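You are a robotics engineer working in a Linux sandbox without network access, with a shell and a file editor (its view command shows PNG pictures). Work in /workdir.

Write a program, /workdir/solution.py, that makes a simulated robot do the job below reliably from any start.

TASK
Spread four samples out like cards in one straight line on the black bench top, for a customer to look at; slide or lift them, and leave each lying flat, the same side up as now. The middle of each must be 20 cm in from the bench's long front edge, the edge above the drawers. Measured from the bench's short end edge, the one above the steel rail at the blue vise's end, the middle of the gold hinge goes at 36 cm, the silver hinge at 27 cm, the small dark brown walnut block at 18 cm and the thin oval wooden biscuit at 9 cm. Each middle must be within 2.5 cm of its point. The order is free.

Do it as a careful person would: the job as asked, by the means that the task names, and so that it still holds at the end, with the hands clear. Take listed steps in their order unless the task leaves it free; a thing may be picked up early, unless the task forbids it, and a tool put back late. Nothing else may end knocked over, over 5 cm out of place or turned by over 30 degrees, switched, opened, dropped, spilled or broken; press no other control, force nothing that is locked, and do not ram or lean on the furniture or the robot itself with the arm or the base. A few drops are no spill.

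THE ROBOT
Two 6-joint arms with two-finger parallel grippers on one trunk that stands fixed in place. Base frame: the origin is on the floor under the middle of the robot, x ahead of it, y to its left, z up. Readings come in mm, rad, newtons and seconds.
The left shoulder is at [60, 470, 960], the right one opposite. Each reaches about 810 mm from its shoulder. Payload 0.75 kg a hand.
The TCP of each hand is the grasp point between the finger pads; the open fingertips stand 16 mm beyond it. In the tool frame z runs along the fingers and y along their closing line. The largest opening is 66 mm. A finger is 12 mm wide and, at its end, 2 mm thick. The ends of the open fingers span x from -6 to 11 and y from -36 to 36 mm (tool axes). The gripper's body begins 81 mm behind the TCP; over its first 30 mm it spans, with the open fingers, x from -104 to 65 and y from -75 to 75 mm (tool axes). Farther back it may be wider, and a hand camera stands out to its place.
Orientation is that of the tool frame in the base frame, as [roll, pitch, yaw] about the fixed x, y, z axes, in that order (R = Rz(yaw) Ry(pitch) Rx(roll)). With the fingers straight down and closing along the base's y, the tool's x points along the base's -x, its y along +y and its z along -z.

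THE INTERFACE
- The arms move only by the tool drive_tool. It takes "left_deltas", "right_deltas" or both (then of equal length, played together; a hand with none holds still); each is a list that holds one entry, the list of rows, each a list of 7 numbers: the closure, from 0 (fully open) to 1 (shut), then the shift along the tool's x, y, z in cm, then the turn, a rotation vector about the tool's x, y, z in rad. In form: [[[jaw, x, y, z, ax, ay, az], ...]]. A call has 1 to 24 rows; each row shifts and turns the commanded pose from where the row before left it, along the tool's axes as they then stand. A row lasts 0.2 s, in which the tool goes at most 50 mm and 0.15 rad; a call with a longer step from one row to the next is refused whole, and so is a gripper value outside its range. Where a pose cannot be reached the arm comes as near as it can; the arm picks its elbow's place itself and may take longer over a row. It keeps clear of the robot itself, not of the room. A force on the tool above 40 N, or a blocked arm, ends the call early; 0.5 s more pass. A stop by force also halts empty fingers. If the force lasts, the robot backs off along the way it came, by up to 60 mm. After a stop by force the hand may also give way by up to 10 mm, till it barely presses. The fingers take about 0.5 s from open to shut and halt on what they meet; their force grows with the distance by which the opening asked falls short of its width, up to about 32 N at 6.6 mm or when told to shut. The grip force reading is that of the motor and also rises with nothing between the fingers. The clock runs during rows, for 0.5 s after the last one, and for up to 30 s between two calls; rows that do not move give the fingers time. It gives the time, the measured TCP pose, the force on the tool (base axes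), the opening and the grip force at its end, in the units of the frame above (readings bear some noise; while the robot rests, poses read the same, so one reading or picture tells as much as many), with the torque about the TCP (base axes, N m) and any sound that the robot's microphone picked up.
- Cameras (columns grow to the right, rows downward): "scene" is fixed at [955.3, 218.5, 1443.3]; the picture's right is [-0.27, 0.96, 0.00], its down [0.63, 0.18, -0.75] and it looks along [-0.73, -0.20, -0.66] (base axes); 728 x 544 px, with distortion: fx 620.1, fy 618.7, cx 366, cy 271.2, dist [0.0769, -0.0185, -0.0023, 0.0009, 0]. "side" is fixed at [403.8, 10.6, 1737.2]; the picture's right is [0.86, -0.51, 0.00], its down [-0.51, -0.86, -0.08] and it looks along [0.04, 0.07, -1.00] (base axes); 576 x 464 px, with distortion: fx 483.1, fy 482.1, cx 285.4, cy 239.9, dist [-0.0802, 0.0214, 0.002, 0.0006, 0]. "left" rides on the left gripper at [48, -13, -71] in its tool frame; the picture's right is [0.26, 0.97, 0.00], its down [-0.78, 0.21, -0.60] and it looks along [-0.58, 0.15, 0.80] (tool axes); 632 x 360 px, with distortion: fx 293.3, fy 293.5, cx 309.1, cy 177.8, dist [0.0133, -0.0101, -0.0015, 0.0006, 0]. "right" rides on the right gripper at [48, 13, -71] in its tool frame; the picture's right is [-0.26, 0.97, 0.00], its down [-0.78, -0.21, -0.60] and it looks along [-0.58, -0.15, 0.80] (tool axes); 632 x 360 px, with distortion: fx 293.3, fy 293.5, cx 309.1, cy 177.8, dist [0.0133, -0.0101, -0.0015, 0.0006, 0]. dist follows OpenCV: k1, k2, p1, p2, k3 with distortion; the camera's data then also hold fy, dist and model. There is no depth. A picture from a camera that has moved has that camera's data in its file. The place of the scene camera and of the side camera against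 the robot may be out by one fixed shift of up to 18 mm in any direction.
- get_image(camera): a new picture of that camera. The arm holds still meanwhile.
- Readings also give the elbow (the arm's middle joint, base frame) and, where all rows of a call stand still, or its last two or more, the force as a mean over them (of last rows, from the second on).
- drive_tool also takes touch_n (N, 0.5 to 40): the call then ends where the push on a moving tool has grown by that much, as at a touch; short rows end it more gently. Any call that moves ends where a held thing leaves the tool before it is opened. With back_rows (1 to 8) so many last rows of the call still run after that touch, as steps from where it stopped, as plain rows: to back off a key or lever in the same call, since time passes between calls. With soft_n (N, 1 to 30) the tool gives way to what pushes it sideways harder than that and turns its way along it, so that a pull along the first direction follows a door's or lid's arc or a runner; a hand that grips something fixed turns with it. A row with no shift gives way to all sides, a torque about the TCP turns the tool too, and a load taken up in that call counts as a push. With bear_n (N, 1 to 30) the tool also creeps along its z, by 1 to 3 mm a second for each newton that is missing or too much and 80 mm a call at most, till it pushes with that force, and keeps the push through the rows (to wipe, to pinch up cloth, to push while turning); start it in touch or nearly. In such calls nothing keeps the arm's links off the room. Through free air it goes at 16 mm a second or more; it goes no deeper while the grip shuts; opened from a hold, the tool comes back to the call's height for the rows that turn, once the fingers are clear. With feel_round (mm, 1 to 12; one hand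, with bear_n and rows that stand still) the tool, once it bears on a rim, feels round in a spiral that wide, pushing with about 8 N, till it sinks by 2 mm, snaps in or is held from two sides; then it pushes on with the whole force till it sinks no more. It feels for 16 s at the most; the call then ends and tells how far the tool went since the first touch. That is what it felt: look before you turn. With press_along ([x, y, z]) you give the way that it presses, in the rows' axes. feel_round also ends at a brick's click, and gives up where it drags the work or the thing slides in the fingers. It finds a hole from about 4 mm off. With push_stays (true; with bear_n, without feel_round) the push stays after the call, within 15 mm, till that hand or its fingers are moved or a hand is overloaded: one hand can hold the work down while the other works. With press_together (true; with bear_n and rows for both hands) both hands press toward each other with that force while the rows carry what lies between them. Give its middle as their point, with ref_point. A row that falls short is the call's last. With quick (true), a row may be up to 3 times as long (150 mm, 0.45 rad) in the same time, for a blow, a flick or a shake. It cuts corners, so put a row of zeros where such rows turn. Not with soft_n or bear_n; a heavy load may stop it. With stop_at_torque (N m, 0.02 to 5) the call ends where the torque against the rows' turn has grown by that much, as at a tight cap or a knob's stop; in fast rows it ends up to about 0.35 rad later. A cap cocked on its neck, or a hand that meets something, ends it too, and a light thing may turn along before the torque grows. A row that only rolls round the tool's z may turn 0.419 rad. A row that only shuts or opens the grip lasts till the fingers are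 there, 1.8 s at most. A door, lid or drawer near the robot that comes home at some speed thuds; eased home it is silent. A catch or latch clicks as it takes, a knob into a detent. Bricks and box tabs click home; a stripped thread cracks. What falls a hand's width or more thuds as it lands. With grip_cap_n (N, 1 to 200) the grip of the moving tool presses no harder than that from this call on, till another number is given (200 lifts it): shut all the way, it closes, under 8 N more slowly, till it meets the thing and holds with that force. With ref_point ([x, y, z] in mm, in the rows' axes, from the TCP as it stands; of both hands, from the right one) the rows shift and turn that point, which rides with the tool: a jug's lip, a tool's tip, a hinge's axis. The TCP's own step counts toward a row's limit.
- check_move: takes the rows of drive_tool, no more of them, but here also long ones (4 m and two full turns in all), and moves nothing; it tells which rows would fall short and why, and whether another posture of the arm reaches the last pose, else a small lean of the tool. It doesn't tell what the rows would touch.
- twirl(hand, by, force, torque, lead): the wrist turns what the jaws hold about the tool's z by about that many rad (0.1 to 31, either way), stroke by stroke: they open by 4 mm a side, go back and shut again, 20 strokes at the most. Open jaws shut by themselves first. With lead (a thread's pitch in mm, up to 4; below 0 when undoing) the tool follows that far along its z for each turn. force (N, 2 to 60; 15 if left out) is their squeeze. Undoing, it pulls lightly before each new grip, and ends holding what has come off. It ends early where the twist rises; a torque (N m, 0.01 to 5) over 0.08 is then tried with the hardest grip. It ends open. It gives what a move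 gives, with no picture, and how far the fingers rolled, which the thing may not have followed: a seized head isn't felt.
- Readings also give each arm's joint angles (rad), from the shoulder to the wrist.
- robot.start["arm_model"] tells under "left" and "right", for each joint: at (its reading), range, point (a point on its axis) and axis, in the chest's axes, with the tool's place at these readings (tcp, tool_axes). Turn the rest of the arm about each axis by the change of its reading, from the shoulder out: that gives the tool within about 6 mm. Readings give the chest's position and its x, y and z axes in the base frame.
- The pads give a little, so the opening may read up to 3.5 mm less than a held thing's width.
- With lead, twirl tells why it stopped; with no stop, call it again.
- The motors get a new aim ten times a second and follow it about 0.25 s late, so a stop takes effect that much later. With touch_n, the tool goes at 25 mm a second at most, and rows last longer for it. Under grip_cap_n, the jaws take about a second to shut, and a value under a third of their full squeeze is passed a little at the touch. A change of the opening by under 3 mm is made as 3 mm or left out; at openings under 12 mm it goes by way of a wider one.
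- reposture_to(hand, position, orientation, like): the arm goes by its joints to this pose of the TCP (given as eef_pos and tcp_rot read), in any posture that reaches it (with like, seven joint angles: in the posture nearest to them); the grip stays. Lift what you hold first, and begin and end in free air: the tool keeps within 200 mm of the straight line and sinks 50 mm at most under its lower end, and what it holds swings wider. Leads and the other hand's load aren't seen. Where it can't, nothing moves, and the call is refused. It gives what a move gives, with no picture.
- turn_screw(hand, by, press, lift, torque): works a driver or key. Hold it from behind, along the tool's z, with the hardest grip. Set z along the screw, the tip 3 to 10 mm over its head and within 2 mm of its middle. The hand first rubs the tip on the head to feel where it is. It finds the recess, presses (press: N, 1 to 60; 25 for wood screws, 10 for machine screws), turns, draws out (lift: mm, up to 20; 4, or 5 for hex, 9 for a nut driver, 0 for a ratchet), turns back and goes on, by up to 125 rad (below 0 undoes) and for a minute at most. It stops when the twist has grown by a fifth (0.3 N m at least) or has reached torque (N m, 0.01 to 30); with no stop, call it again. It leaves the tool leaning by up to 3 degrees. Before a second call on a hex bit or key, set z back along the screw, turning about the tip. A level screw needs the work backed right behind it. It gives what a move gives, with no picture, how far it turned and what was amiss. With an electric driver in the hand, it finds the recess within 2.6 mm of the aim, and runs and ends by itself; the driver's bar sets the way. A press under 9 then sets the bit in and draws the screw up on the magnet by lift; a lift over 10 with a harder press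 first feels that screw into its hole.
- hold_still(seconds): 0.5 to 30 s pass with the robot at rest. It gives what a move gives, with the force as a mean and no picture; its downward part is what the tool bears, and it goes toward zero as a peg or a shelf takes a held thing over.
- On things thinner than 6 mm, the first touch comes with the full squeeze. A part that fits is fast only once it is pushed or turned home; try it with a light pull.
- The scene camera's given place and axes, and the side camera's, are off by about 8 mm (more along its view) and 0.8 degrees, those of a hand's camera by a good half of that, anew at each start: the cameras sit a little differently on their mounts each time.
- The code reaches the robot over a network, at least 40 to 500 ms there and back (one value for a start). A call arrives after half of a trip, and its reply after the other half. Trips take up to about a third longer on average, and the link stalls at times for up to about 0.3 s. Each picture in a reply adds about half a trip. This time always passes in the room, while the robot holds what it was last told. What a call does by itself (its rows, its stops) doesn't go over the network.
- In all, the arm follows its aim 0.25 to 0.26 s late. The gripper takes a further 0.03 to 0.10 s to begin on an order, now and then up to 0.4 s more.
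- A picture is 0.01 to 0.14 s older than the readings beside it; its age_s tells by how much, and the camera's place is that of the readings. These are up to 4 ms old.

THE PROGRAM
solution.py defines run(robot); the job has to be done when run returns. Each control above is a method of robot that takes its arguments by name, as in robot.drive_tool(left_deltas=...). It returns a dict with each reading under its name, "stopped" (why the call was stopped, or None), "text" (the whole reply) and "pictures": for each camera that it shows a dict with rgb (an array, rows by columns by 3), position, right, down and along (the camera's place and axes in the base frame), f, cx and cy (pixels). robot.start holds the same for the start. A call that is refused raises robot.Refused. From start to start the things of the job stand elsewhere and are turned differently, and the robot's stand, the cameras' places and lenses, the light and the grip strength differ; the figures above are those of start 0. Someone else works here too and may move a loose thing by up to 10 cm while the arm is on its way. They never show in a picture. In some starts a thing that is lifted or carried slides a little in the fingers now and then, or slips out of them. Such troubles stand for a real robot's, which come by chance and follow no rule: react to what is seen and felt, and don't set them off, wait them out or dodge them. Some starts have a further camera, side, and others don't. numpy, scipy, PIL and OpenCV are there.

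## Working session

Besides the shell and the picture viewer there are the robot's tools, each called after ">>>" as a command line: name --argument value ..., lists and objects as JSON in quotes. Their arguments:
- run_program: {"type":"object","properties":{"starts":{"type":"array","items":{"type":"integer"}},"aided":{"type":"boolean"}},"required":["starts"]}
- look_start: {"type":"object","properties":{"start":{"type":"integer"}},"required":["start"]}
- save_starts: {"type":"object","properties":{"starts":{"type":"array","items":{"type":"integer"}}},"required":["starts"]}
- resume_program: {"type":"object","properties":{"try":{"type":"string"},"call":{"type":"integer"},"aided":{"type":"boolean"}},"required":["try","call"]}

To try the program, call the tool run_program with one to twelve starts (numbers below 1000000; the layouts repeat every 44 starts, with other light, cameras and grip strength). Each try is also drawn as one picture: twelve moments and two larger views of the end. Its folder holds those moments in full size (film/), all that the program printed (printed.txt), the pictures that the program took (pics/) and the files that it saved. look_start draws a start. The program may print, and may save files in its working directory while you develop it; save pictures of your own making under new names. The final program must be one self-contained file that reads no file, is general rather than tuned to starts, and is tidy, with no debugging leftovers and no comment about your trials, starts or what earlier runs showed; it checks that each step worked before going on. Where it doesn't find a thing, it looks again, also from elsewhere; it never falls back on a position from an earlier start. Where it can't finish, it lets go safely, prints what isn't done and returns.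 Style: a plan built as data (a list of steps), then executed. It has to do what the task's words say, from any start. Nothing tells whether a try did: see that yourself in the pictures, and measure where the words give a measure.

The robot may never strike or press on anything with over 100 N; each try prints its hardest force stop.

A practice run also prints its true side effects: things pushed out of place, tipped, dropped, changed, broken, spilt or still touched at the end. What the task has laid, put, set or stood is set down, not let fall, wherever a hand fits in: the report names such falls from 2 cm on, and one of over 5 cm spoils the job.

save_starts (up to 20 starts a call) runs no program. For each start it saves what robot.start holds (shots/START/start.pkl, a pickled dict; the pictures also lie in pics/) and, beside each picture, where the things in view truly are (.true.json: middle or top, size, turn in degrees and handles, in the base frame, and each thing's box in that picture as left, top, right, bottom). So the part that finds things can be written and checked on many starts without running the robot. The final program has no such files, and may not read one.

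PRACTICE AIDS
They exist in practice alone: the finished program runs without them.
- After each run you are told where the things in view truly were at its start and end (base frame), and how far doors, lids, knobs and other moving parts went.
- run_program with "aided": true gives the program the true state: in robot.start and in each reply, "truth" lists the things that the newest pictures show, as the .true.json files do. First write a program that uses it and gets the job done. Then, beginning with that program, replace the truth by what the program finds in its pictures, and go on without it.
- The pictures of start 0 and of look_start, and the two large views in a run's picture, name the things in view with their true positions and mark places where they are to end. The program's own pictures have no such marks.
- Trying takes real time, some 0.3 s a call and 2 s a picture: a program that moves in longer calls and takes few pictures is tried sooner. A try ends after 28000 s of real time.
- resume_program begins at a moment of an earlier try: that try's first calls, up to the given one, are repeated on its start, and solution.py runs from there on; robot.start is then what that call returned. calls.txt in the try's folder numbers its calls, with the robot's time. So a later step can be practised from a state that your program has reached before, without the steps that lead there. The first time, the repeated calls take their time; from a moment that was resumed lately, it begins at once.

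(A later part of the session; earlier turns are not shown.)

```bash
                                       ransacReprojThreshold=3, maxIters=5000, confidence=0.999)
    if warp is None:
        return False
    i, j, fix = i[agree[:, 0] > 0], j[agree[:, 0] > 0], picture.fix

    def misses(trial):
        return np.r_[(picture.specks(trial)[i] - marks[j]).ravel() / 0.8, trial / picture.doubt]

    for within in (4, 3, 2, 2, 1.5):
        fix = least_squares(misses, fix, loss="soft_l1", x_scale=picture.doubt, max_nfev=15).x
        i, j = pair_up(picture.specks(fix), marks, within)
    fits = len(i) >= max(18, 0.2 * len(specks))
    if fits:
        picture.fix = fix
    return fits


def adjust(pictures):
    """Rights all cameras at once: they must agree on the specks and stray little from their readings."""
    doubts = np.array([p.doubt for p in pictures])
    heights = np.array([p.given_place[2] - BENCH_Z for p in pictures])
    for within in (3, 2):
        links = []
        for (a, p), (b, q) in itertools.combinations(enumerate(pictures), 2):
            i, j = pair_up(p.specks(), q.specks(), within)
            blur = np.hypot(p.grain(p.specks()[i]), q.grain(q.specks()[j]))
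            links.append((a, b, i, j, np.hypot(0.3, 0.25 * blur)[:, None]))

        def misses(flat):
            fixes = flat.reshape(-1, 6)
            specks = [p.specks(fix) for p, fix in zip(pictures, fixes)]
            apart = np.concatenate([(specks[a][i] - specks[b][j]) / s for a, b, i, j, s in links]).ravel()
            apart /= np.mean(1 + fixes[:, 5] / heights)  # so that shrinking the map gains nothing
            return np.r_[apart / (1 + apart ** 2) ** 0.25, (fixes / doubts).ravel()]

        fit = least_squares(misses, np.ravel([p.fix for p in pictures]), x_scale=doubts.ravel(), max_nfev=15)
        for picture, fix in zip(pictures, fit.x.reshape(-1, 6)):
            picture.fix = fix


def merge(pictures):
    """The pictures' specks as one set of marks; of three or more pictures, two must show each."""
    specks = np.vstack([p.specks() for p in pictures])
    weights = np.concatenate([1 / (1 + p.grain(p.specks()) ** 2) for p in pictures])
    tree, used, marks = cKDTree(specks), np.zeros(len(specks), bool), []
    for k in np.argsort(-weights):
        group = [] if used[k] else [m for m in tree.query_ball_point(specks[k], 2) if not used[m]]
        used[group] = True
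        if len(group) >= (1 if len(pictures) < 3 else 2):
            marks.append(np.average(specks[group], 0, weights[group]))
    return np.array(marks).reshape(-1, 2)


def join(pictures):
    """The most of the pictures, fitted together."""
    pictures = sorted(pictures, key=lambda p: (p.camera in HANDS, -len(p.speck_rays)))
    for anchor in pictures:
        joined = [anchor]
        for picture in pictures * 2:
            if picture not in joined and locate(picture, merge(joined)):
                joined.append(picture)
        if len(joined) > len(pictures) / 2:
            adjust(joined)
            return joined
    raise Setback("the pictures of the bench do not fit together")


# ------------------------------------------------------------------ finding bench and samples

def slopes(image, step, knee):
    """The image's gradient as x + iy, levelled off at 1 above the knee."""
    dy, dx = np.gradient(image, step)
    return (dx + 1j * dy) / np.sqrt(dx * dx + dy * dy + knee ** 2)


def blend(maps, weights):
    """The mean of what the pictures show, fading to 0 where they show little."""
    weights = np.where(np.isnan(maps), 0, weights)
    return (np.nan_to_num(maps) * weights).sum(0) / (weights.sum(0) + 0.3)


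class Bench:
    """The top's near corner: the front edge runs from it to the left, the end edge to the right."""

    def __init__(self, pictures):
        self.marks = merge(pictures)
        field = blend([slopes(p.tones(raised(FINE))[1], 1, 0.02) for p in pictures],
                      [p.weight(FINE) for p in pictures])
        steep = np.abs(field) > 0.1
        points, field = FINE[steep], field[steep]
        near = cKDTree(self.marks).query(points)[0] < 70
        points, field = points[near], field[near]

        def edge(inward):
            """Length and foot of the best line, just outside the marks, where warm turns to black."""
            first = np.percentile(self.marks @ way(inward), 3)
            votes, at = np.histogram(points @ way(inward), np.arange(first - 70, first + 15, 0.5),
                                     weights=-(field * np.exp(-1j * inward)).real)
            votes = np.convolve(votes, np.hanning(9), "same")
            return votes.max() / 2, (at[votes.argmax()] + 0.25) * way(inward)

        self.heading = max(np.radians(np.arange(0, 90, 0.25)), key=lambda a: edge(a)[0] + edge(a - np.pi / 2)[0])
        lengths, feet = zip(edge(self.heading), edge(self.heading - np.pi / 2))
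        if min(lengths) < 120:
            raise Setback("the bench's edges are not to be seen")
        self.corner = sum(feet)
        self.axes = way(np.array([self.heading, self.heading - np.pi / 2]))

    def point(self, measures):
        """The point that lies so far from the end edge and from the front edge."""
        return self.corner + np.asarray(measures, float) @ self.axes

    def measures(self, xy):
        return (xy - self.corner) @ self.axes.T


def evidence(sample, pictures, on_top):
    """Maps of the outline's slopes, as they would lie on the top, and of the sample's colour."""
    outlines, colours, weights = [], [], []
    for picture in pictures:
        face, foot = picture.tones(raised(COARSE, sample.size[2])), picture.tones(raised(COARSE))
        shown = on_top & ~np.isnan(foot[0])
        if not shown.any():
            continue
        far, near = (slopes(sample.light * light + sample.warm * warmth, CELL, 0.015 + 0.02 * sample.light)
                     for light, warmth in (face, foot))
        # A camera sees the far sides of an outline at the upper face and the near sides at the foot.
        away = (COARSE - picture.pose()[0][:2]) @ [1, -1j]
        outlines.append(far * ((far * away).real < 0) + near * ((near * away).real > 0))
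        light, warmth = face - np.median(foot[:, shown], axis=1)[:, None, None]
        tint = np.tanh((warmth - 0.1) / 0.06) * (1 if sample.warm else -1)
        colours.append(np.minimum(tint, np.tanh((light - 0.25) / 0.15)) if sample.light else tint)
        weights.append(picture.weight(COARSE) * on_top)
    return blend(outlines, weights), blend(colours, weights)


def find_samples(pictures, bench):
    """The poses of the samples that the pictures show clearly, by outline and colour."""
    measures = bench.measures(COARSE)
    on_top = ((measures > 1) & (measures < np.add(WORK_AREA, 40))).all(-1)
    within = ((measures > 0) & (measures < WORK_AREA)).all(-1)
    patch = np.dstack(np.meshgrid(*[np.arange(-52, 53, CELL)] * 2))
    headings = np.radians(np.arange(0, 180, 5))
    found, free = {}, np.ones_like(on_top)
    for name, sample in SAMPLES.items():
        outline, colour = (field * free for field in evidence(sample, pictures, on_top))
        inflow = -(np.gradient(outline.real, axis=1) + np.gradient(outline.imag, axis=0)).astype(np.float32)
        core = (np.linalg.norm(patch, axis=-1) < 0.45 * sample.size[1]).astype(np.float32)
        coloured = np.clip(0.4 + cv2.filter2D(colour.astype(np.float32), -1, core / core.sum()), 0, 1)
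        scores = []
        for heading in headings:
            shape = np.clip(0.5 + depth_inside(sample, patch, heading) / CELL, 0, 1)
            scores.append(cv2.filter2D(inflow, -1, shape / np.hypot(*np.gradient(shape)).sum()))
        scores = np.array(scores) * coloured * within
        k, y, x = np.unravel_index(scores.argmax(), scores.shape)
        if scores[k, y, x] > 0.42:
            found[name] = np.r_[COARSE[y, x], headings[k]]
            free &= depth_inside(sample, COARSE - COARSE[y, x], headings[k]) < -2
    return found


# --------------------------------------------------------------------------------- planning

Move = namedtuple("Move", "name hand heading lean turn path")  # path: where the middle is to go
LEAF = 17.0  # from a hinge's knuckle to the middle of a leaf
FINGER_ROOM = 10.0  # on either side of a sample that is to be pinched
VIEW_HEIGHT = 90.0
BODY_CORNERS = np.vstack([box((-30, 20), (-75, 75), (-81,)), box((-104,), (-30, 30), (-81,))])


def over(value, limit, scale):
    """A cost that begins at the limit and reaches 1 a scale beyond it."""
    return (np.maximum(0, value - limit) / scale) ** 2


def touch_point(name, pose, towards):
    """Where the fingertips go: a pinch at the middle; a slide on the leaf that trails."""
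    if SAMPLES[name].means == "pinch":
        return pose[:2]
    across = way(pose[2] + np.pi / 2)
    return pose[:2] - LEAF * across * (1 if across @ (towards - pose[:2]) > 0 else -1)


def viewpoint(xy, heading, lean):
    """The place of the fingertips from which the hand's camera sees that point whole."""
    back = VIEW_HEIGHT * np.tan(np.asarray(lean)[..., None] + np.radians(13))
    return raised(xy - back * way(heading), VIEW_HEIGHT)


def strain(hand, tips, axes, bench):
    """The cost of a hand's pose: a stretched arm, or a gripper near the things at the back."""
    reach = np.linalg.norm(tips + axes @ (WRIST - TIP) - SHOULDER[hand], axis=-1)
    body = tips[..., None, :] + (BODY_CORNERS - TIP) @ np.swapaxes(axes, -1, -2)
    depth = bench.measures(body[..., :2])[..., 1].max(-1)
    return over(reach, EASY_REACH, 18) + over(depth, KEEP_IN_FRONT_OF, 6) + np.where(reach > FULL_REACH, np.inf, 0)


def best_hold(name, hand, pose, goal, others, bench):
    """Cost, heading, lean and turn of the best way in which this hand can take the sample along."""
    sample, start = SAMPLES[name], touch_point(name, pose, goal)
    end = goal + start - pose[:2]
    outward = np.arctan2(*((start + end) / 2 - SHOULDER[hand][:2])[::-1])
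    leans = np.radians(np.arange(24, 46, 3))
    if sample.means == "pinch":
        headings = pose[2] + np.radians(np.add.outer([0, 180], [-16, -8, 0, 8, 16]).ravel())
        heading, lean, turn = box(headings, leans, np.radians(np.arange(-105, 106, 7.5))).T
        fingers = (30, sample.size[1] + 2 * FINGER_ROOM + 10)
        cost = over(np.abs(wrapped(heading - pose[2], np.pi)), 0, 0.12) + np.abs(turn) / 0.5
        cost += over(np.abs(wrapped(heading + turn - bench.heading, np.pi / 2)), 0.05, 0.25)
        last_heading = heading + turn
    else:
        heading, lean, turn = box(outward + np.radians([-15, 0, 15]), leans, [0]).T
        fingers, cost, last_heading = (30, 10), 0, 0 * heading + pose[2]
    cost += over(lean, np.radians(33), 0.08)
    cost += over(-clearance(np.c_[np.tile(goal, (len(heading), 1)), last_heading], sample.size, others), -10, 3)
    for xy, facing in ((start, heading), (end, heading + turn)):
        axes = tool_axes(facing, lean)
        cost += strain(hand, raised(xy), axes, bench) + 0.3 * strain(hand, viewpoint(xy, facing, lean), axes, bench)
        cost += over(np.abs(wrapped(facing - outward)), 0.3, 1) + over(np.abs(wrapped(facing - outward)), 2, 0.05)
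        cost += over(-clearance(np.c_[xy - 5 * way(facing), facing], fingers, others), -3, 2)
    k = cost.argmin()
    return cost[k], heading[k], lean[k], turn[k]


def best_route(name, pose, goal, turn, others, bench):
    """Cost and corners of the best path, straight or with one bend, that keeps off the other samples."""
    bends = np.vstack([(pose[:2] + goal) / 2, bench.point(box(range(30, 470, 15), range(45, 216, 15), [0])[:, :2])])
    share = np.linspace(0, 1, 20)[:, None]
    paths = np.concatenate([pose[:2] + share * (bends[:, None] - pose[:2]),
                            bends[:, None] + share * (goal - bends[:, None])], 1)
    strides = np.linalg.norm(np.diff(paths, axis=1), axis=2)
    headings = pose[2] + turn * strides.cumsum(1) / (strides.sum(1, keepdims=True) + 1e-6)
    room = clearance(np.dstack([paths[:, 1:], headings]), SAMPLES[name].size, others)
    cost = (strides * (1 + over(-room, -18, 4) + over(-room, 0, 0.3))).sum(1) / 100
    cost[1:] += 0.3
    k = cost.argmin()
    return cost[k], [goal] if k == 0 else [bends[k], goal]


def best_move(name, goal, poses, bench):
    """The cheapest move of a sample to that point: its cost, the move and the pose that results."""
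    pose, others = poses[name], {other: poses[other] for other in poses if other != name}
    cost, heading, lean, turn, hand = min((*best_hold(name, hand, pose, goal, others, bench), hand) for hand in HANDS)
    detour, path = best_route(name, pose, goal, turn, others, bench)
    last_heading = heading + turn if SAMPLES[name].means == "pinch" else pose[2]
    return cost + detour, Move(name, hand, heading, lean, turn, path), np.r_[goal, last_heading]


def plan_moves(names, poses, bench):
    """The moves in their cheapest order, or, where all orders are blocked, one that makes room."""
    goals = {name: bench.point(sample.goal) for name, sample in SAMPLES.items()}

    @lru_cache(None)
    def outcome(order):
        if not order:
            return 0, [], poses
        total, moves, before = outcome(order[:-1])
        cost, move, pose = best_move(order[-1], goals[order[-1]], before, bench)
        return total + cost, moves + [move], {**before, move.name: pose}

    total, moves, _ = min(map(outcome, itertools.permutations(names)), key=lambda result: result[0])
    if total < 150:
        return moves
    options = [(total, moves)]
    for name in names:
        if any(clearance(np.r_[goals[other], poses[other][2]], SAMPLES[other].size, {name: poses[name]}) < 5
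               for other in names if other != name):
            for spot in bench.point(box(range(70, 400, 55), [90], [0])[:, :2]):
                cost, move, _ = best_move(name, spot, poses, bench)
                options.append((100 + cost, [move]))
    return min(options, key=lambda option: option[0])[1] if np.isfinite(min(o[0] for o in options)) else []


def plan_steps(moves):
    return [(step, move) for move in moves for step in STEPS[SAMPLES[move.name].means]]


# ----------------------------------------------------------------------------------- moving

class Arm:
    """One arm. Its soft joints trail their command, so every move starts from where it has got to."""

    def __init__(self, job, hand):
        self.job, self.hand = job, hand
        self.aim = read_pose(job.readings, hand)[1]  # the commanded axes, in which rows are given
        self.closure = 0.0
        self.shift, self.twist = np.zeros(3), np.eye(3)  # from its readings to where it truly is

    @property
    def axes(self):
        return self.twist @ read_pose(self.job.readings, self.hand)[1]

    @property
    def tips(self):
        return read_pose(self.job.readings, self.hand)[0] + self.shift + self.axes @ TIP

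    @property
    def opening(self):
        return self.job.readings[self.hand + "_finger_gap"]

    def learn(self, picture):
        """Takes over the fix of a picture that this hand has just taken."""
        tcp = read_pose(self.job.readings, self.hand)[0]
        self.twist = cv2.Rodrigues(picture.fix[:3])[0]
        self.shift = picture.pose()[0] + self.twist @ (tcp - picture.given_place) - tcp

    def move(self, shift=(0, 0, 0), turn=(0, 0, 0), opening=None, stride=35, rests=0, bear=None, **options):
        """Shifts and turns the command along the base axes; with bear, it presses down meanwhile."""
        if opening is not None:
            self.closure = 1 - min(opening / FULL_OPENING, 1)
        count = int(max(1, np.ceil(np.linalg.norm(shift) / stride), np.ceil(np.linalg.norm(turn) / 0.12)))
        steps = [(np.divide(shift, count), np.divide(turn, count))] * count + [(np.zeros(3), np.zeros(3))] * rests
        for first in range(0, len(steps), 24):
            if bear:
                options.update(bear_n=bear, press_along=(-UP @ self.aim).tolist())
            rows = []
            for step, swing in steps[first:first + 24]:
                rows.append(np.r_[self.closure, step @ self.aim / 10, swing @ self.aim].tolist())
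                self.aim = Rotation.from_rotvec(swing).as_matrix() @ self.aim
            try:
                self.job.readings = self.job.robot.drive_tool(**{self.hand + "_deltas": [rows]}, **options)
                trouble = self.job.readings["stopped"]
            except self.job.robot.Refused as refusal:
                trouble = refusal
            if trouble:
                self.aim = read_pose(self.job.readings, self.hand)[1]
                raise Setback(f"the {self.hand} arm stopped: {trouble}")

    def go(self, tips, axes, within=np.inf, **options):
        """Takes the fingertips to that place, and corrects a few times while they miss it."""
        for _ in range(5):
            turn = Rotation.from_matrix(axes @ self.axes.T).as_rotvec()
            self.move(tips - self.tips - (axes - self.axes) @ TIP, turn, **options)
            if np.linalg.norm(tips - self.tips) < within:
                break

    def rise(self, height, **options):
        """Straight up, until the fingertips are that high above the top."""
        for _ in range(6):
            missing = BENCH_Z + height - self.tips[2]
            if missing <= 0:
                break
            self.move(UP * max(missing + 4, 12), **options)


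# ------------------------------------------------------------------------------------ the work

PRESS = 4.0  # N, of the fingertips on a hinge or on the top
SQUEEZE = 18.0  # N
HOVER = 18.0
CARRY_HEIGHT = 7.0
SPRING_BACK = 4.0  # a fingertip that is lifted off draws a hinge back by about this


class Job:
    def __init__(self, robot):
        self.robot, self.readings = robot, robot.start
        self.arms = {hand: Arm(self, hand) for hand in HANDS}
        self.fixed_cameras = [name for name in ("scene", "side") if name in robot.start["pictures"]]
        self.fixes = {camera: np.zeros(6) for camera in (*HANDS, *self.fixed_cameras)}
        self.bench = None
        self.poses = {}
        self.moves_made = dict.fromkeys(SAMPLES, 0)
        self.resting = set()
        self.offset = np.zeros(2)  # from the fingertips to the middle of the sample that they move
        self.floor = BENCH_Z  # where the fingertips last met something

    # Looking

    def photograph(self, cameras):
        """New pictures; once the bench is known, only those that fit its marks."""
        pictures = []
        for camera in cameras:
            shot = self.robot.get_image(camera=camera)["pictures"][camera]
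            picture = Picture(camera, shot, self.readings, self.fixes[camera])
            if self.bench is None:
                pictures.append(picture)
            elif locate(picture, self.bench.marks):
                self.adopt(picture)
                pictures.append(picture)
        return pictures

    def adopt(self, picture):
        self.fixes[picture.camera] = picture.fix
        if picture.camera in HANDS:
            self.arms[picture.camera].learn(picture)

    def note(self, pictures):
        """Updates the samples' poses from the pictures, and returns those that they show."""
        found = find_samples(pictures, self.bench) if pictures else {}
        self.poses.update(found)
        return found

    def post(self, hand, station):
        tips, heading, lean = station[hand]
        self.arms[hand].rise(VIEW_HEIGHT - 20)
        self.arms[hand].go(np.array(tips, float), tool_axes(*np.radians([heading, lean])), opening=FULL_OPENING)

    def rest(self, hands):
        for hand in set(hands) - self.resting:
            self.post(hand, SURVEY[-1])
            self.resting.add(hand)

    def survey(self):
        """Looks at the whole work area from several sides, and from others if a sample is missing."""
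        for stations in (SURVEY, SECOND_SURVEY):
            pictures = []
            self.resting.clear()
            for station in stations:
                for hand in sorted(HANDS, key=lambda h: -abs(station[h][0][1])):
                    self.post(hand, station)
                pictures += self.photograph(HANDS)
            self.resting.update(HANDS)
            pictures += self.photograph(self.fixed_cameras)
            if self.bench is None:
                last = pictures[-len(self.fixes):]
                pictures = join(pictures)
                self.bench = Bench(pictures)
                for picture in last:
                    if picture in pictures:
                        self.adopt(picture)
            self.poses.clear()
            if len(self.note(pictures)) == len(SAMPLES):
                break

    def miss(self, name):
        return np.linalg.norm(self.poses[name][:2] - self.bench.point(SAMPLES[name].goal))

    def misplaced(self):
        return [name for name in self.poses
                if self.miss(name) > GOOD_WITHIN[min(self.moves_made[name], len(GOOD_WITHIN) - 1)]]

    def glance(self, move, expected):
        """Looks with every camera as it stands; the moved sample must show, and all lie as expected."""
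        found = self.note(self.photograph(self.fixes))
        if move.name not in found:
            del self.poses[move.name]
            raise Setback(f"the {move.name} is not to be seen")
        for name, pose in found.items():
            if name not in expected:
                raise Setback(f"the {name} has turned up")
            off = np.linalg.norm(pose[:2] - expected[name][:2])
            if off > 8 or name == move.name and abs(wrapped(pose[2] - expected[name][2], np.pi)) > 0.3:
                raise Setback(f"the {name} does not lie as expected ({off:.0f} mm off)")

    # The steps of a move

    def view(self, move):
        arm = self.arms[move.hand]
        self.rest(set(HANDS) - {move.hand})
        self.resting.discard(move.hand)
        xy = self.poses[move.name][:2]
        arm.rise(VIEW_HEIGHT - 20)
        arm.go(viewpoint(xy, move.heading, move.lean), tool_axes(move.heading, move.lean), within=25,
               opening=FULL_OPENING)

    def confirm(self, move):
        self.glance(move, dict(self.poses))

    def touch_down(self, move):
        arm, sample, pose = self.arms[move.hand], SAMPLES[move.name], self.poses[move.name]
        pinch = sample.means == "pinch"
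        xy, height = touch_point(move.name, pose, move.path[-1]), 0 if pinch else sample.size[2]
        axes = tool_axes(move.heading, move.lean)
        self.moves_made[move.name] += 1
        arm.go(raised(xy, sample.size[2] + 2 * HOVER), axes, opening=sample.size[1] + 2 * FINGER_ROOM if pinch else 0)
        arm.go(raised(xy, sample.size[2] + HOVER), axes, within=3, stride=15)
        self.offset = pose[:2] - arm.tips[:2]
        arm.move(raised(xy, height + 4) - arm.tips, stride=8)
        arm.move(rests=5, bear=PRESS)
        self.floor = arm.tips[2]
        if abs(self.floor - BENCH_Z - height) > 12:
            raise Setback(f"the fingers did not come down on the {move.name}")

    def drag(self, move):
        arm = self.arms[move.hand]
        beyond = SPRING_BACK * way(move.heading) - self.offset
        for corner in move.path:
            arm.move(np.r_[corner + beyond - arm.tips[:2], 0], stride=10, bear=PRESS)
        for _ in range(3):
            short = move.path[-1] + beyond - arm.tips[:2]
            if np.linalg.norm(short) < 2:
                break
            arm.move(np.r_[short, 0], stride=5, bear=PRESS)

    def grip(self, move):
        arm, along = self.arms[move.hand], way(move.heading)
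        arm.move(opening=0, rests=6, grip_cap_n=SQUEEZE)
        self.offset = along * (along @ (self.poses[move.name][:2] - arm.tips[:2]))
        self.feel_hold(move)

    def feel_hold(self, move):
        if not -6 < self.arms[move.hand].opening - SAMPLES[move.name].size[1] < 5:
            raise Setback(f"the fingers do not hold the {move.name}")

    def carry(self, move):
        arm, height = self.arms[move.hand], self.floor - BENCH_Z + CARRY_HEIGHT
        arm.rise(height, stride=8)
        corners = np.array([arm.tips[:2] + self.offset, *move.path])
        lengths = np.r_[0, np.linalg.norm(np.diff(corners, axis=0), axis=1).cumsum()]
        for share in np.linspace(0, 1, 2 + int(max(lengths[-1] / 30, abs(move.turn) / 0.25)))[1:]:
            self.feel_hold(move)
            middle = [np.interp(share * lengths[-1], lengths, column) for column in corners.T]
            arm.go(raised(middle - spin(share * move.turn) @ self.offset, height + 5),
                   tool_axes(move.heading + share * move.turn, move.lean), stride=12,
                   within=3 if share == 1 else np.inf)
        self.feel_hold(move)

    def set_down(self, move):
        arm = self.arms[move.hand]
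        arm.move(UP * (self.floor + 4 - arm.tips[2]), stride=5)
        arm.move(rests=5, bear=PRESS)
        if arm.tips[2] > self.floor + 8:
            raise Setback(f"the {move.name} did not come down on the top")
        arm.move(opening=SAMPLES[move.name].size[1] + 2 * FINGER_ROOM, rests=3)

    def withdraw(self, move):
        arm, heading = self.arms[move.hand], move.heading + move.turn
        arm.rise(35, stride=15)
        arm.go(viewpoint(move.path[-1], heading, move.lean), tool_axes(heading, move.lean), within=25,
               opening=FULL_OPENING)

    def check(self, move):
        pose = self.poses[move.name]
        heading = move.heading + move.turn if SAMPLES[move.name].means == "pinch" else pose[2]
        self.glance(move, {**self.poses, move.name: np.r_[move.path[-1], heading]})

    # The whole

    def let_go(self):
        """Sets down whatever a hand may hold and takes the fingers off the bench."""
        for arm in self.arms.values():
            if arm.tips[2] < BENCH_Z + 45:
                if arm.closure == 1 and arm.opening > 8:
                    arm.move(rests=8, bear=PRESS)
                    arm.move(opening=arm.opening + 2 * FINGER_ROOM, rests=3)
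                arm.rise(VIEW_HEIGHT - 20, stride=15)

    def work(self):
        surveyed = False
        for _ in range(MOST_PLANS):
            try:
                self.let_go()
                names = [name for name in self.misplaced() if self.moves_made[name] < MOST_MOVES]
                if not surveyed and (not names or len(self.poses) < len(SAMPLES)):
                    self.survey()
                    surveyed = True
                    continue
                steps = plan_steps(plan_moves(names, self.poses, self.bench))
                if not steps:
                    break
                surveyed = False
                for step, move in steps:
                    getattr(self, step)(move)
            except Setback as setback:
                print(f"{setback}; planning anew")

    def finish(self):
        for _ in range(3):
            try:
                self.let_go()
                self.rest(HANDS)
                break
            except Setback as setback:
                print(setback)
        for name in SAMPLES:
            if name not in self.poses:
                print(f"NOT DONE: the {name} was not found")
            else:
                verdict = "done" if self.miss(name) < ALLOWED_MISS else "NOT DONE"
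                print(f"{verdict}: the {name} lies {self.miss(name):.0f} mm from its point")


def run(robot):
    job = Job(robot)
    try:
        job.work()
    finally:
        job.finish()
E
cat > dev/debug.py <<'E'
import sys,pickle,time,numpy as np,cv2,traceback
sys.path.insert(0,'/workdir/dev')
U=np.array([1,1])/2**.5; V=np.array([1,-1])/2**.5
def truth_of(r):
    T={}; hs=[t for t in r.get('truth',[]) if t['name']=='hinge']
    for t in r.get('truth',[]):
        n={'joining biscuit':'biscuit'}.get(t['name'],t['name'])
        if n=='hinge':
            if len(hs)<2: continue
            n='gold hinge' if t is hs[0] else 'silver hinge'
        if n in('gold hinge','silver hinge','biscuit','walnut block'):
            y=np.radians(t['yaw']); p=np.array(t['centre'],float)
            if 'hinge' in n: p[:2]-=13.5*np.array([np.cos(y),np.sin(y)])
            T[n]=np.r_[p,t['yaw']]
    return T
class Proxy:
    def __init__(s,robot,core,hide=()):
        s.r=robot; s.start=dict(robot.start); s.start['pictures']={k:v for k,v in robot.start['pictures'].items() if k not in hide}
        s.Refused=robot.Refused; s.log=[]; s.f=open('trace.txt','w'); s.job=None; s.T=truth_of(robot.start); s.n=0; s.C=None; s.core=core; s.step=''
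        for t in robot.start.get('truth',[]):
            if t['name']=='vise crank': s.C=np.round((np.array(t['pivot'][:2])-140*U-360*V)/35.355)*35.355
    def w(s,*a): print(*a,file=s.f,flush=True)
    def uv(s,p): return np.array([(p[:2]-s.C)@U,(p[:2]-s.C)@V])
    def get_image(s,**k):
        r=s.r.get_image(**k); s.n+=1; s.T.update(truth_of(r))
        s.log.append(dict(kind='pic',step=s.step,cam=k['camera'],shot=r['pictures'][k['camera']],readings={a:b for a,b in s.job.readings.items() if a not in('pictures','truth')},T=dict(s.T)))
        return r
    def drive_tool(s,**k):
        r=s.r.drive_tool(**k); s.n+=1
        h='left' if 'left_deltas' in k else 'right'; a=s.job.arms[h]; s.job.readings=r
        s.T.update(truth_of(r)); rows=np.array(k[h+'_deltas'][0]); B=s.job.bench
        t=a.tips; m=B.measures(t[:2]) if B else t[:2]; d=a.aim@rows[:,1:4].sum(0)*10; d=np.r_[d[:2]@U,d[:2]@V,d[2]]
        ax=a.axes; o=f"  #{s.n} t{r['time']:.0f} {h[0]} d({d[0]:.0f},{d[1]:.0f},{d[2]:.0f}){' B' if 'bear_n' in k else ''} tip({m[0]:.1f},{m[1]:.1f},{t[2]-860:.1f}) hd {np.degrees(np.arctan2(-ax[0,1],ax[1,1])):.1f} ln {np.degrees(np.arccos(-ax[2,2])):.1f} lvl {np.degrees(ax[2,1]):.1f} F {np.linalg.norm(r[h+'_force']):.0f} gap {r[h+'_finger_gap']} gf {r[h+'_gripper_force']}"
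        mv=getattr(s,'move',None)
        if mv is not None and s.C is not None and mv.name in s.T and s.step not in('view','survey'):
            q=s.T[mv.name]; u=s.uv(q); o+=f" | T({u[0]:.1f},{u[1]:.1f},{q[2]-860:.0f},{q[3]:.0f})"
        if r['stopped']: o+=' STOP '+str(r['stopped'])
        s.w(o); s.log.append(dict(kind='drive',step=s.step,k=k,r={a:b for a,b in r.items() if a not in('pictures','truth')},T=dict(s.T),tips=t,axes=ax))
        return r
def run_debug(robot,core,hide=()):
    P=Proxy(robot,core,hide); J=core.Job
    init=J.__init__
    def new_init(s,r): P.job=s; init(s,r)
    J.__init__=new_init
    def wrap(name):
        f=getattr(J,name)
        def g(s,*a):
            P.step=name
            if a and hasattr(a[0],'hand'):
                m=P.move=a[0]
                P.w(f'{name} {m.name}'+(f" {m.hand} hd {np.degrees(m.heading):.0f} ln {np.degrees(m.lean):.0f} turn {np.degrees(m.turn):.0f} path {[np.round(s.bench.measures(p)).tolist() for p in m.path]}" if name=='view' else ''))
            else: P.w(name)
            try: return f(s,*a)
            except core.Setback as e: P.w('SETBACK',name,e); raise
        setattr(J,name,g)
    for n in set(sum(core.STEPS.values(),[]))|{'survey'}: wrap(n)
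    note=J.note
    def new_note(s,pics):
        F=note(s,pics); o=f' SEEN[{"".join(p.camera[:2] for p in pics)}]'
        for n,q in F.items():
            m=s.bench.measures(q[:2]); o+=f' {n[0]}({m[0]:.0f},{m[1]:.0f},{np.degrees(q[2]):.0f})'
            if P.C is not None and n in P.T: e=m-P.uv(P.T[n]); o+=f'e({e[0]:.0f},{e[1]:.0f})'
        P.w(o); P.log.append(dict(kind='seen',F=F,fixes=[(p.camera,p.fix) for p in pics],bench=(s.bench.corner,s.bench.heading,s.bench.marks))); return F
    J.note=new_note
    try: core.run(P)
    except Exception: P.w(traceback.format_exc()); raise
    finally:
        if P.C is not None: P.w('FINAL',' '.join(f"{n[0]}({e[0]:.1f},{e[1]:.1f}) yaw {q[3]:.0f}" for n,q in P.T.items() for e in [P.uv(q)-core.SAMPLES[n].goal]),P.job.moves_made.values(),'calls',P.n)
        pickle.dump(dict(log=P.log,C=P.C),open('log.pkl','wb'))
E
cat > dev/mk.sh <<'E'
#!/bin/bash
# builds a development solution.py: the program plus the logging wrapper
cd /workdir; cp dev/core.py solution.py; cat >> solution.py <<F

_run = run
def run(robot):
    import sys, types
    sys.path.insert(0, '/workdir/dev')
    import debug
    core = types.SimpleNamespace(**{**globals(), 'run': _run})
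    debug.run_debug(robot, core, hide=${1:-()})
F
E
chmod +x dev/mk.sh; cat > dev/t4.py <<'E'
import sys,time,types; sys.path.insert(0,'/workdir/dev')
from core import *
import truth
N={'gold hinge':'gold','silver hinge':'silver','biscuit':'biscuit','walnut block':'walnut'}
for s in range(40):
    st,T,C=truth.load(s)
    B=Bench.__new__(Bench); B.corner=C; B.heading=np.pi/4; B.axes=way(np.array([np.pi/4,-np.pi/4]))
    poses={}
    for n,k in N.items():
        y=np.radians(T[k]['yaw']); p=np.array(T[k]['centre'][:2])
        if 'hinge' in n: p=p-13.5*way(y)
        poses[n]=np.r_[p,y+(0 if k=='biscuit' else np.pi/2)]
    t=time.time(); M=plan_moves(list(N),poses,B); t=time.time()-t; o=''
    for m in M:
        c,_,q=best_move(m.name,m.path[-1],poses,B); sk=np.degrees(wrapped(m.heading-poses[m.name][2],np.pi)); poses[m.name]=q
        o+=f"| {m.name[0]} {m.hand[0]} h{np.degrees(wrapped(m.heading)):.0f} l{np.degrees(m.lean):.0f}"+(f" s{sk:.0f} t{np.degrees(m.turn):.0f}" if 'hinge' not in m.name else '')+f" p{len(m.path)} c{c:.0f} "
    print(s,f'{t:.1f}',o)
E
python dev/t4.py
```

```text
0 1.9 | g l h-28 l36 p1 c2 | s l h-42 l36 p1 c2 | b l h-45 l36 s0 t0 p1 c2 | w l h-127 l36 s8 t75 p1 c8 
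1 1.9 | g l h-35 l33 p1 c1 | s l h-43 l36 p2 c3 | b l h-45 l36 s0 t0 p1 c3 | w r h45 l36 s0 t-22 p1 c7 
2 1.9 | g l h-33 l39 p1 c7 | s l h-43 l42 p1 c9 | b r h-45 l30 s0 t15 p1 c6 | w r h45 l36 s0 t-22 p1 c5 
3 2.0 | g l h-35 l33 p1 c1 | s l h-43 l36 p1 c2 | b l h-45 l36 s0 t0 p1 c3 | w l h45 l36 s0 t-82 p2 c8 
4 2.0 | g l h-28 l42 p1 c10 | s l h-39 l42 p1 c10 | w r h45 l39 s0 t-15 p1 c9 | b l h-45 l42 s0 t0 p1 c10 
5 2.0 | g l h-28 l36 p1 c2 | s l h-39 l36 p1 c2 | w l h-127 l36 s8 t75 p1 c8 | b l h-45 l36 s0 t0 p1 c2 
6 2.0 | g l h-32 l39 p1 c8 | s l h-44 l42 p2 c9 | w r h45 l36 s0 t-22 p1 c5 | b r h-37 l30 s8 t7 p1 c9 
7 1.9 | g l h-33 l39 p1 c8 | s l h-44 l42 p1 c9 | b r h-29 l30 s16 t0 p1 c11 | w r h45 l36 s0 t-22 p1 c5 
8 1.9 | g l h-28 l36 p1 c2 | s l h-40 l36 p1 c2 | w r h45 l39 s0 t-15 p1 c9 | b l h-45 l36 s0 t0 p1 c2 
9 1.9 | g l h-24 l39 p1 c4 | b l h-45 l36 s0 t0 p1 c2 | w l h37 l36 s-8 t-75 p1 c8 | s l h-33 l36 p1 c3 
10 1.9 | g l h-25 l39 p1 c4 | s l h-37 l36 p1 c2 | b l h-45 l36 s0 t0 p1 c1 | w l h37 l36 s-8 t-75 p1 c7 
11 2.0 | g l h-29 l36 p1 c2 | s l h-37 l36 p1 c2 | b l h-45 l36 s0 t0 p1 c2 | w l h-127 l36 s8 t75 p1 c8 
12 2.0 | g l h-41 l30 p1 c1 | b l h-45 l27 s0 t0 p1 c1 | w l h37 l30 s-8 t-75 p1 c8 | s l h-53 l30 p1 c1 
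13 1.9 | g l h-28 l36 p1 c2 | s l h-39 l36 p1 c2 | b l h-45 l36 s0 t0 p1 c2 | w l h-127 l36 s8 t75 p1 c7 
14 1.9 | g l h-28 l36 p1 c2 | s l h-38 l36 p2 c2 | b l h-45 l36 s0 t0 p1 c2 | w r h45 l42 s0 t-15 p1 c11 
15 1.9 | g l h-32 l33 p1 c1 | s l h-44 l36 p1 c2 | b l h-45 l36 s0 t0 p1 c3 | w r h45 l36 s0 t-22 p1 c6 
16 1.9 | g l h-27 l36 p1 c2 | s l h-38 l36 p1 c2 | b l h-45 l36 s0 t0 p1 c2 | w l h-127 l36 s8 t75 p1 c8 
17 1.9 | g l h-37 l33 p1 c1 | s l h-50 l30 p1 c1 | w l h-119 l33 s16 t68 p1 c11 | b l h-45 l27 s0 t0 p1 c2 
18 1.9 | g l h-41 l30 p1 c1 | s l h-53 l30 p1 c1 | b l h-45 l27 s0 t0 p1 c1 | w l h-135 l30 s0 t82 p1 c6 
19 1.7 | g l h-27 l36 p1 c2 | s l h-38 l36 p1 c2 | w l h-135 l36 s0 t82 p1 c7 | b l h-45 l36 s0 t0 p1 c3 
20 1.7 | g l h-23 l39 p1 c4 | s l h-33 l36 p1 c2 | w l h29 l36 s-16 t-68 p1 c12 | b l h-45 l36 s0 t0 p1 c2 
21 1.8 | g l h-32 l33 p1 c1 | s l h-44 l36 p1 c1 | w r h45 l36 s0 t-22 p1 c5 | b l h-45 l36 s0 t0 p1 c3 
22 1.8 | g l h-27 l36 p1 c2 | s l h-39 l36 p1 c2 | b l h-45 l36 s0 t0 p1 c2 | w l h-127 l36 s8 t75 p1 c8 
23 1.9 | g l h-29 l42 p1 c10 | s l h-39 l42 p1 c9 | w r h45 l39 s0 t-15 p1 c8 | b r h127 l36 s-8 t-105 p1 c11 
24 1.8 | g l h-31 l33 p1 c2 | s l h-43 l36 p1 c2 | b l h-45 l36 s0 t0 p1 c3 | w r h45 l36 s0 t-22 p1 c6 
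25 1.9 | g l h-32 l33 p1 c1 | s l h-44 l36 p1 c2 | w r h45 l36 s0 t-22 p1 c5 | b l h-45 l36 s0 t0 p1 c3 
26 1.9 | g l h-31 l33 p1 c1 | s l h-46 l36 p1 c2 | b l h-45 l36 s0 t0 p1 c3 | w r h45 l36 s0 t-22 p1 c5 
27 1.9 | g l h-27 l36 p1 c2 | s l h-41 l36 p1 c2 | w l h-127 l36 s8 t75 p1 c7 | b l h-45 l36 s0 t0 p1 c2 
28 1.9 | g l h-23 l39 p1 c4 | s l h-34 l36 p2 c3 | b l h-45 l36 s0 t0 p1 c2 | w l h37 l36 s-8 t-75 p1 c7 
29 1.9 | g l h-45 l30 p1 c1 | s l h-57 l30 p1 c1 | w r h29 l45 s-16 t0 p1 c24 | b l h-45 l27 s0 t0 p1 c1 
30 1.8 | g l h-42 l30 p1 c1 | s l h-56 l30 p1 c1 | w r h37 l42 s-8 t-7 p1 c13 | b l h-45 l27 s0 t0 p1 c2 
31 1.9 | g l h-35 l39 p2 c9 | s l h-43 l42 p1 c9 | b r h-37 l30 s8 t7 p1 c7 | w r h45 l36 s0 t-22 p1 c4 
32 1.8 | g l h-28 l36 p1 c2 | s l h-38 l36 p1 c2 | w r h45 l42 s0 t-15 p1 c11 | b l h-45 l36 s0 t0 p1 c2 
33 1.9 | s l h-38 l36 p2 c2 | g l h-32 l33 p1 c1 | w r h45 l36 s0 t-22 p1 c5 | b l h-45 l36 s0 t0 p1 c3 
34 1.9 | g l h-22 l39 p1 c4 | w r h45 l45 s0 t-15 p1 c22 | s l h-32 l36 p1 c3 | b l h-45 l36 s0 t0 p1 c2 
35 1.9 | g l h-34 l39 p1 c8 | s l h-45 l42 p1 c9 | w r h37 l36 s-8 t-15 p1 c5 | b r h-37 l30 s8 t7 p1 c9 
36 1.9 | g l h-43 l30 p1 c1 | s l h-55 l30 p2 c2 | w l h-127 l30 s8 t75 p1 c7 | b l h-45 l27 s0 t0 p1 c2 
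37 1.8 | g l h-33 l33 p1 c2 | s l h-48 l36 p1 c2 | b r h-45 l30 s0 t15 p1 c6 | w r h45 l36 s0 t-22 p1 c5 
38 1.8 | g l h-33 l33 p1 c1 | s l h-44 l36 p1 c2 | b l h-45 l36 s0 t0 p1 c3 | w r h45 l36 s0 t-22 p1 c5 
39 1.9 | g l h-33 l33 p1 c2 | s l h-43 l36 p1 c2 | w r h45 l36 s0 t-22 p1 c4 | b l h-45 l36 s0 t0 p1 c3 
```

```bash
cd /workdir; dev/mk.sh
```

```text
(no output)
```

>>> run_program --starts '[0,2]' --aided true

```text
start 0: the program ran to its end; ended at 230 s after 211 calls; force stops 0; side effects: none; picture: runs/008_start0/film.png
truly, at the start (base frame, mm): hinge middle [584.0, 184.0, 863.0], turned -45.0 degrees; hinge middle [491.0, 66.0, 863.0], turned 45.0 degrees; walnut block middle [413.0, 112.0, 868.0], turned -45.0 degrees; joining biscuit middle [315.0, 54.0, 862.0], turned -45.0 degrees; vise crank middle [579.0, -98.0, 955.0], turned to 3960.0 degrees (shut 0.0, open 6750.0); vise jaw middle [638.0, -157.0, 972.0], slid to 44.0 (shut 0.0, open 75.0); pine block middle [693.0, 43.0, 892.0], turned -42.0 degrees; shop rag middle [483.0, -299.0, 685.0], its own corners [[379.0, -207.0, 616.0], [564.0, -400.0, 616.0], [581.0, -378.0, 618.0], [396.0, -202.0, 619.0]], 13% lying open
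truly, at the end (base frame, mm): hinge middle [651.0, 140.0, 863.0], turned -45.0 degrees; side bench front strip top [831.0, 442.0, 860.0], turned -45.0 degrees; hinge middle [592.0, 97.0, 863.0], turned 46.0 degrees; walnut block middle [526.0, 23.0, 868.0], turned 38.0 degrees; joining biscuit middle [461.0, -41.0, 862.0], turned -38.0 degrees; vise crank middle [579.0, -98.0, 955.0], turned to 3960.0 degrees (shut 0.0, open 6750.0); vise jaw middle [638.0, -157.0, 972.0], slid to 44.0 (shut 0.0, open 75.0)
truly, parts that move: vise crank turns from 0 (shut) to 6750 (open) degrees: 3960 at the start, 3960 to 3960 on the way, 3960 at the end; vise jaw slides from 0 (shut) to 75 (open) mm: 44 at the start, 44 to 44 on the way, 44 at the end; right top drawer slides from 0 (shut) to 420 (open) mm: 0 at the start, 0 to 0 on the way, 0 at the end; right middle drawer slides from 0 (shut) to 420 (open) mm: 0 at the start, 0 to 0 on the way, 0 at the end
solution.py:334: RuntimeWarning: invalid value encountered in divide
  return (dx + 1j * dy) / np.sqrt(dx * dx + dy * dy + knee ** 2)
the silver hinge does not lie as expected (11 mm off); planning anew
the walnut block did not come down on the top; planning anew
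the walnut block does not lie as expected (144 mm off); planning anew
the fingers did not come down on the biscuit; planning anew
the fingers did not come down on the walnut block; planning anew
the fingers did not come down on the walnut block; planning anew
done: the gold hinge lies 4 mm from its point
done: the silver hinge lies 4 mm from its point
done: the biscuit lies 8 mm from its point
done: the walnut block lies 10 mm from its point

start 2: the program ran to its end; ended at 260 s after 202 calls; force stops 0; side effects: none; picture: runs/008_start2/film.png
truly, at the start (base frame, mm): hinge middle [603.0, 111.0, 863.0], turned -45.0 degrees; side bench front strip top [831.0, 371.0, 860.0], turned -45.0 degrees; hinge middle [484.0, 118.0, 863.0], turned 45.0 degrees; walnut block middle [363.0, 12.0, 868.0], turned -45.0 degrees; joining biscuit middle [346.0, -120.0, 862.0], turned -45.0 degrees; vise crank middle [579.0, -169.0, 955.0], turned to 3960.0 degrees (shut 0.0, open 6750.0); vise jaw middle [638.0, -228.0, 972.0], slid to 44.0 (shut 0.0, open 75.0); pine block middle [693.0, -28.0, 892.0], turned -42.0 degrees
truly, at the end (base frame, mm): hinge middle [651.0, 67.0, 863.0], turned -46.0 degrees; side bench front strip top [831.0, 371.0, 860.0], turned -45.0 degrees; hinge middle [586.0, 23.0, 863.0], turned 43.0 degrees; walnut block middle [522.0, -51.0, 868.0], turned -68.0 degrees; joining biscuit middle [346.0, -120.0, 862.0], turned -45.0 degrees; vise crank middle [579.0, -169.0, 955.0], turned to 3960.0 degrees (shut 0.0, open 6750.0); vise jaw middle [638.0, -228.0, 972.0], slid to 44.0 (shut 0.0, open 75.0)
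truly, parts that move: vise crank turns from 0 (shut) to 6750 (open) degrees: 3960 at the start, 3960 to 3960 on the way, 3960 at the end; vise jaw slides from 0 (shut) to 75 (open) mm: 44 at the start, 44 to 44 on the way, 44 at the end; right top drawer slides from 0 (shut) to 420 (open) mm: 0 at the start, 0 to 0 on the way, 0 at the end; right middle drawer slides from 0 (shut) to 420 (open) mm: 0 at the start, 0 to 0 on the way, 0 at the end
solution.py:334: RuntimeWarning: invalid value encountered in divide
  return (dx + 1j * dy) / np.sqrt(dx * dx + dy * dy + knee ** 2)
the silver hinge does not lie as expected (9 mm off); planning anew
the fingers do not hold the biscuit; planning anew
the fingers do not hold the biscuit; planning anew
the fingers do not hold the biscuit; planning anew
the fingers do not hold the biscuit; planning anew
the fingers do not hold the biscuit; planning anew
the fingers do not hold the biscuit; planning anew
the fingers do not hold the biscuit; planning anew
done: the gold hinge lies 1 mm from its point
done: the silver hinge lies 1 mm from its point
NOT DONE: the biscuit lies 106 mm from its point
done: the walnut block lies 7 mm from its point
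```

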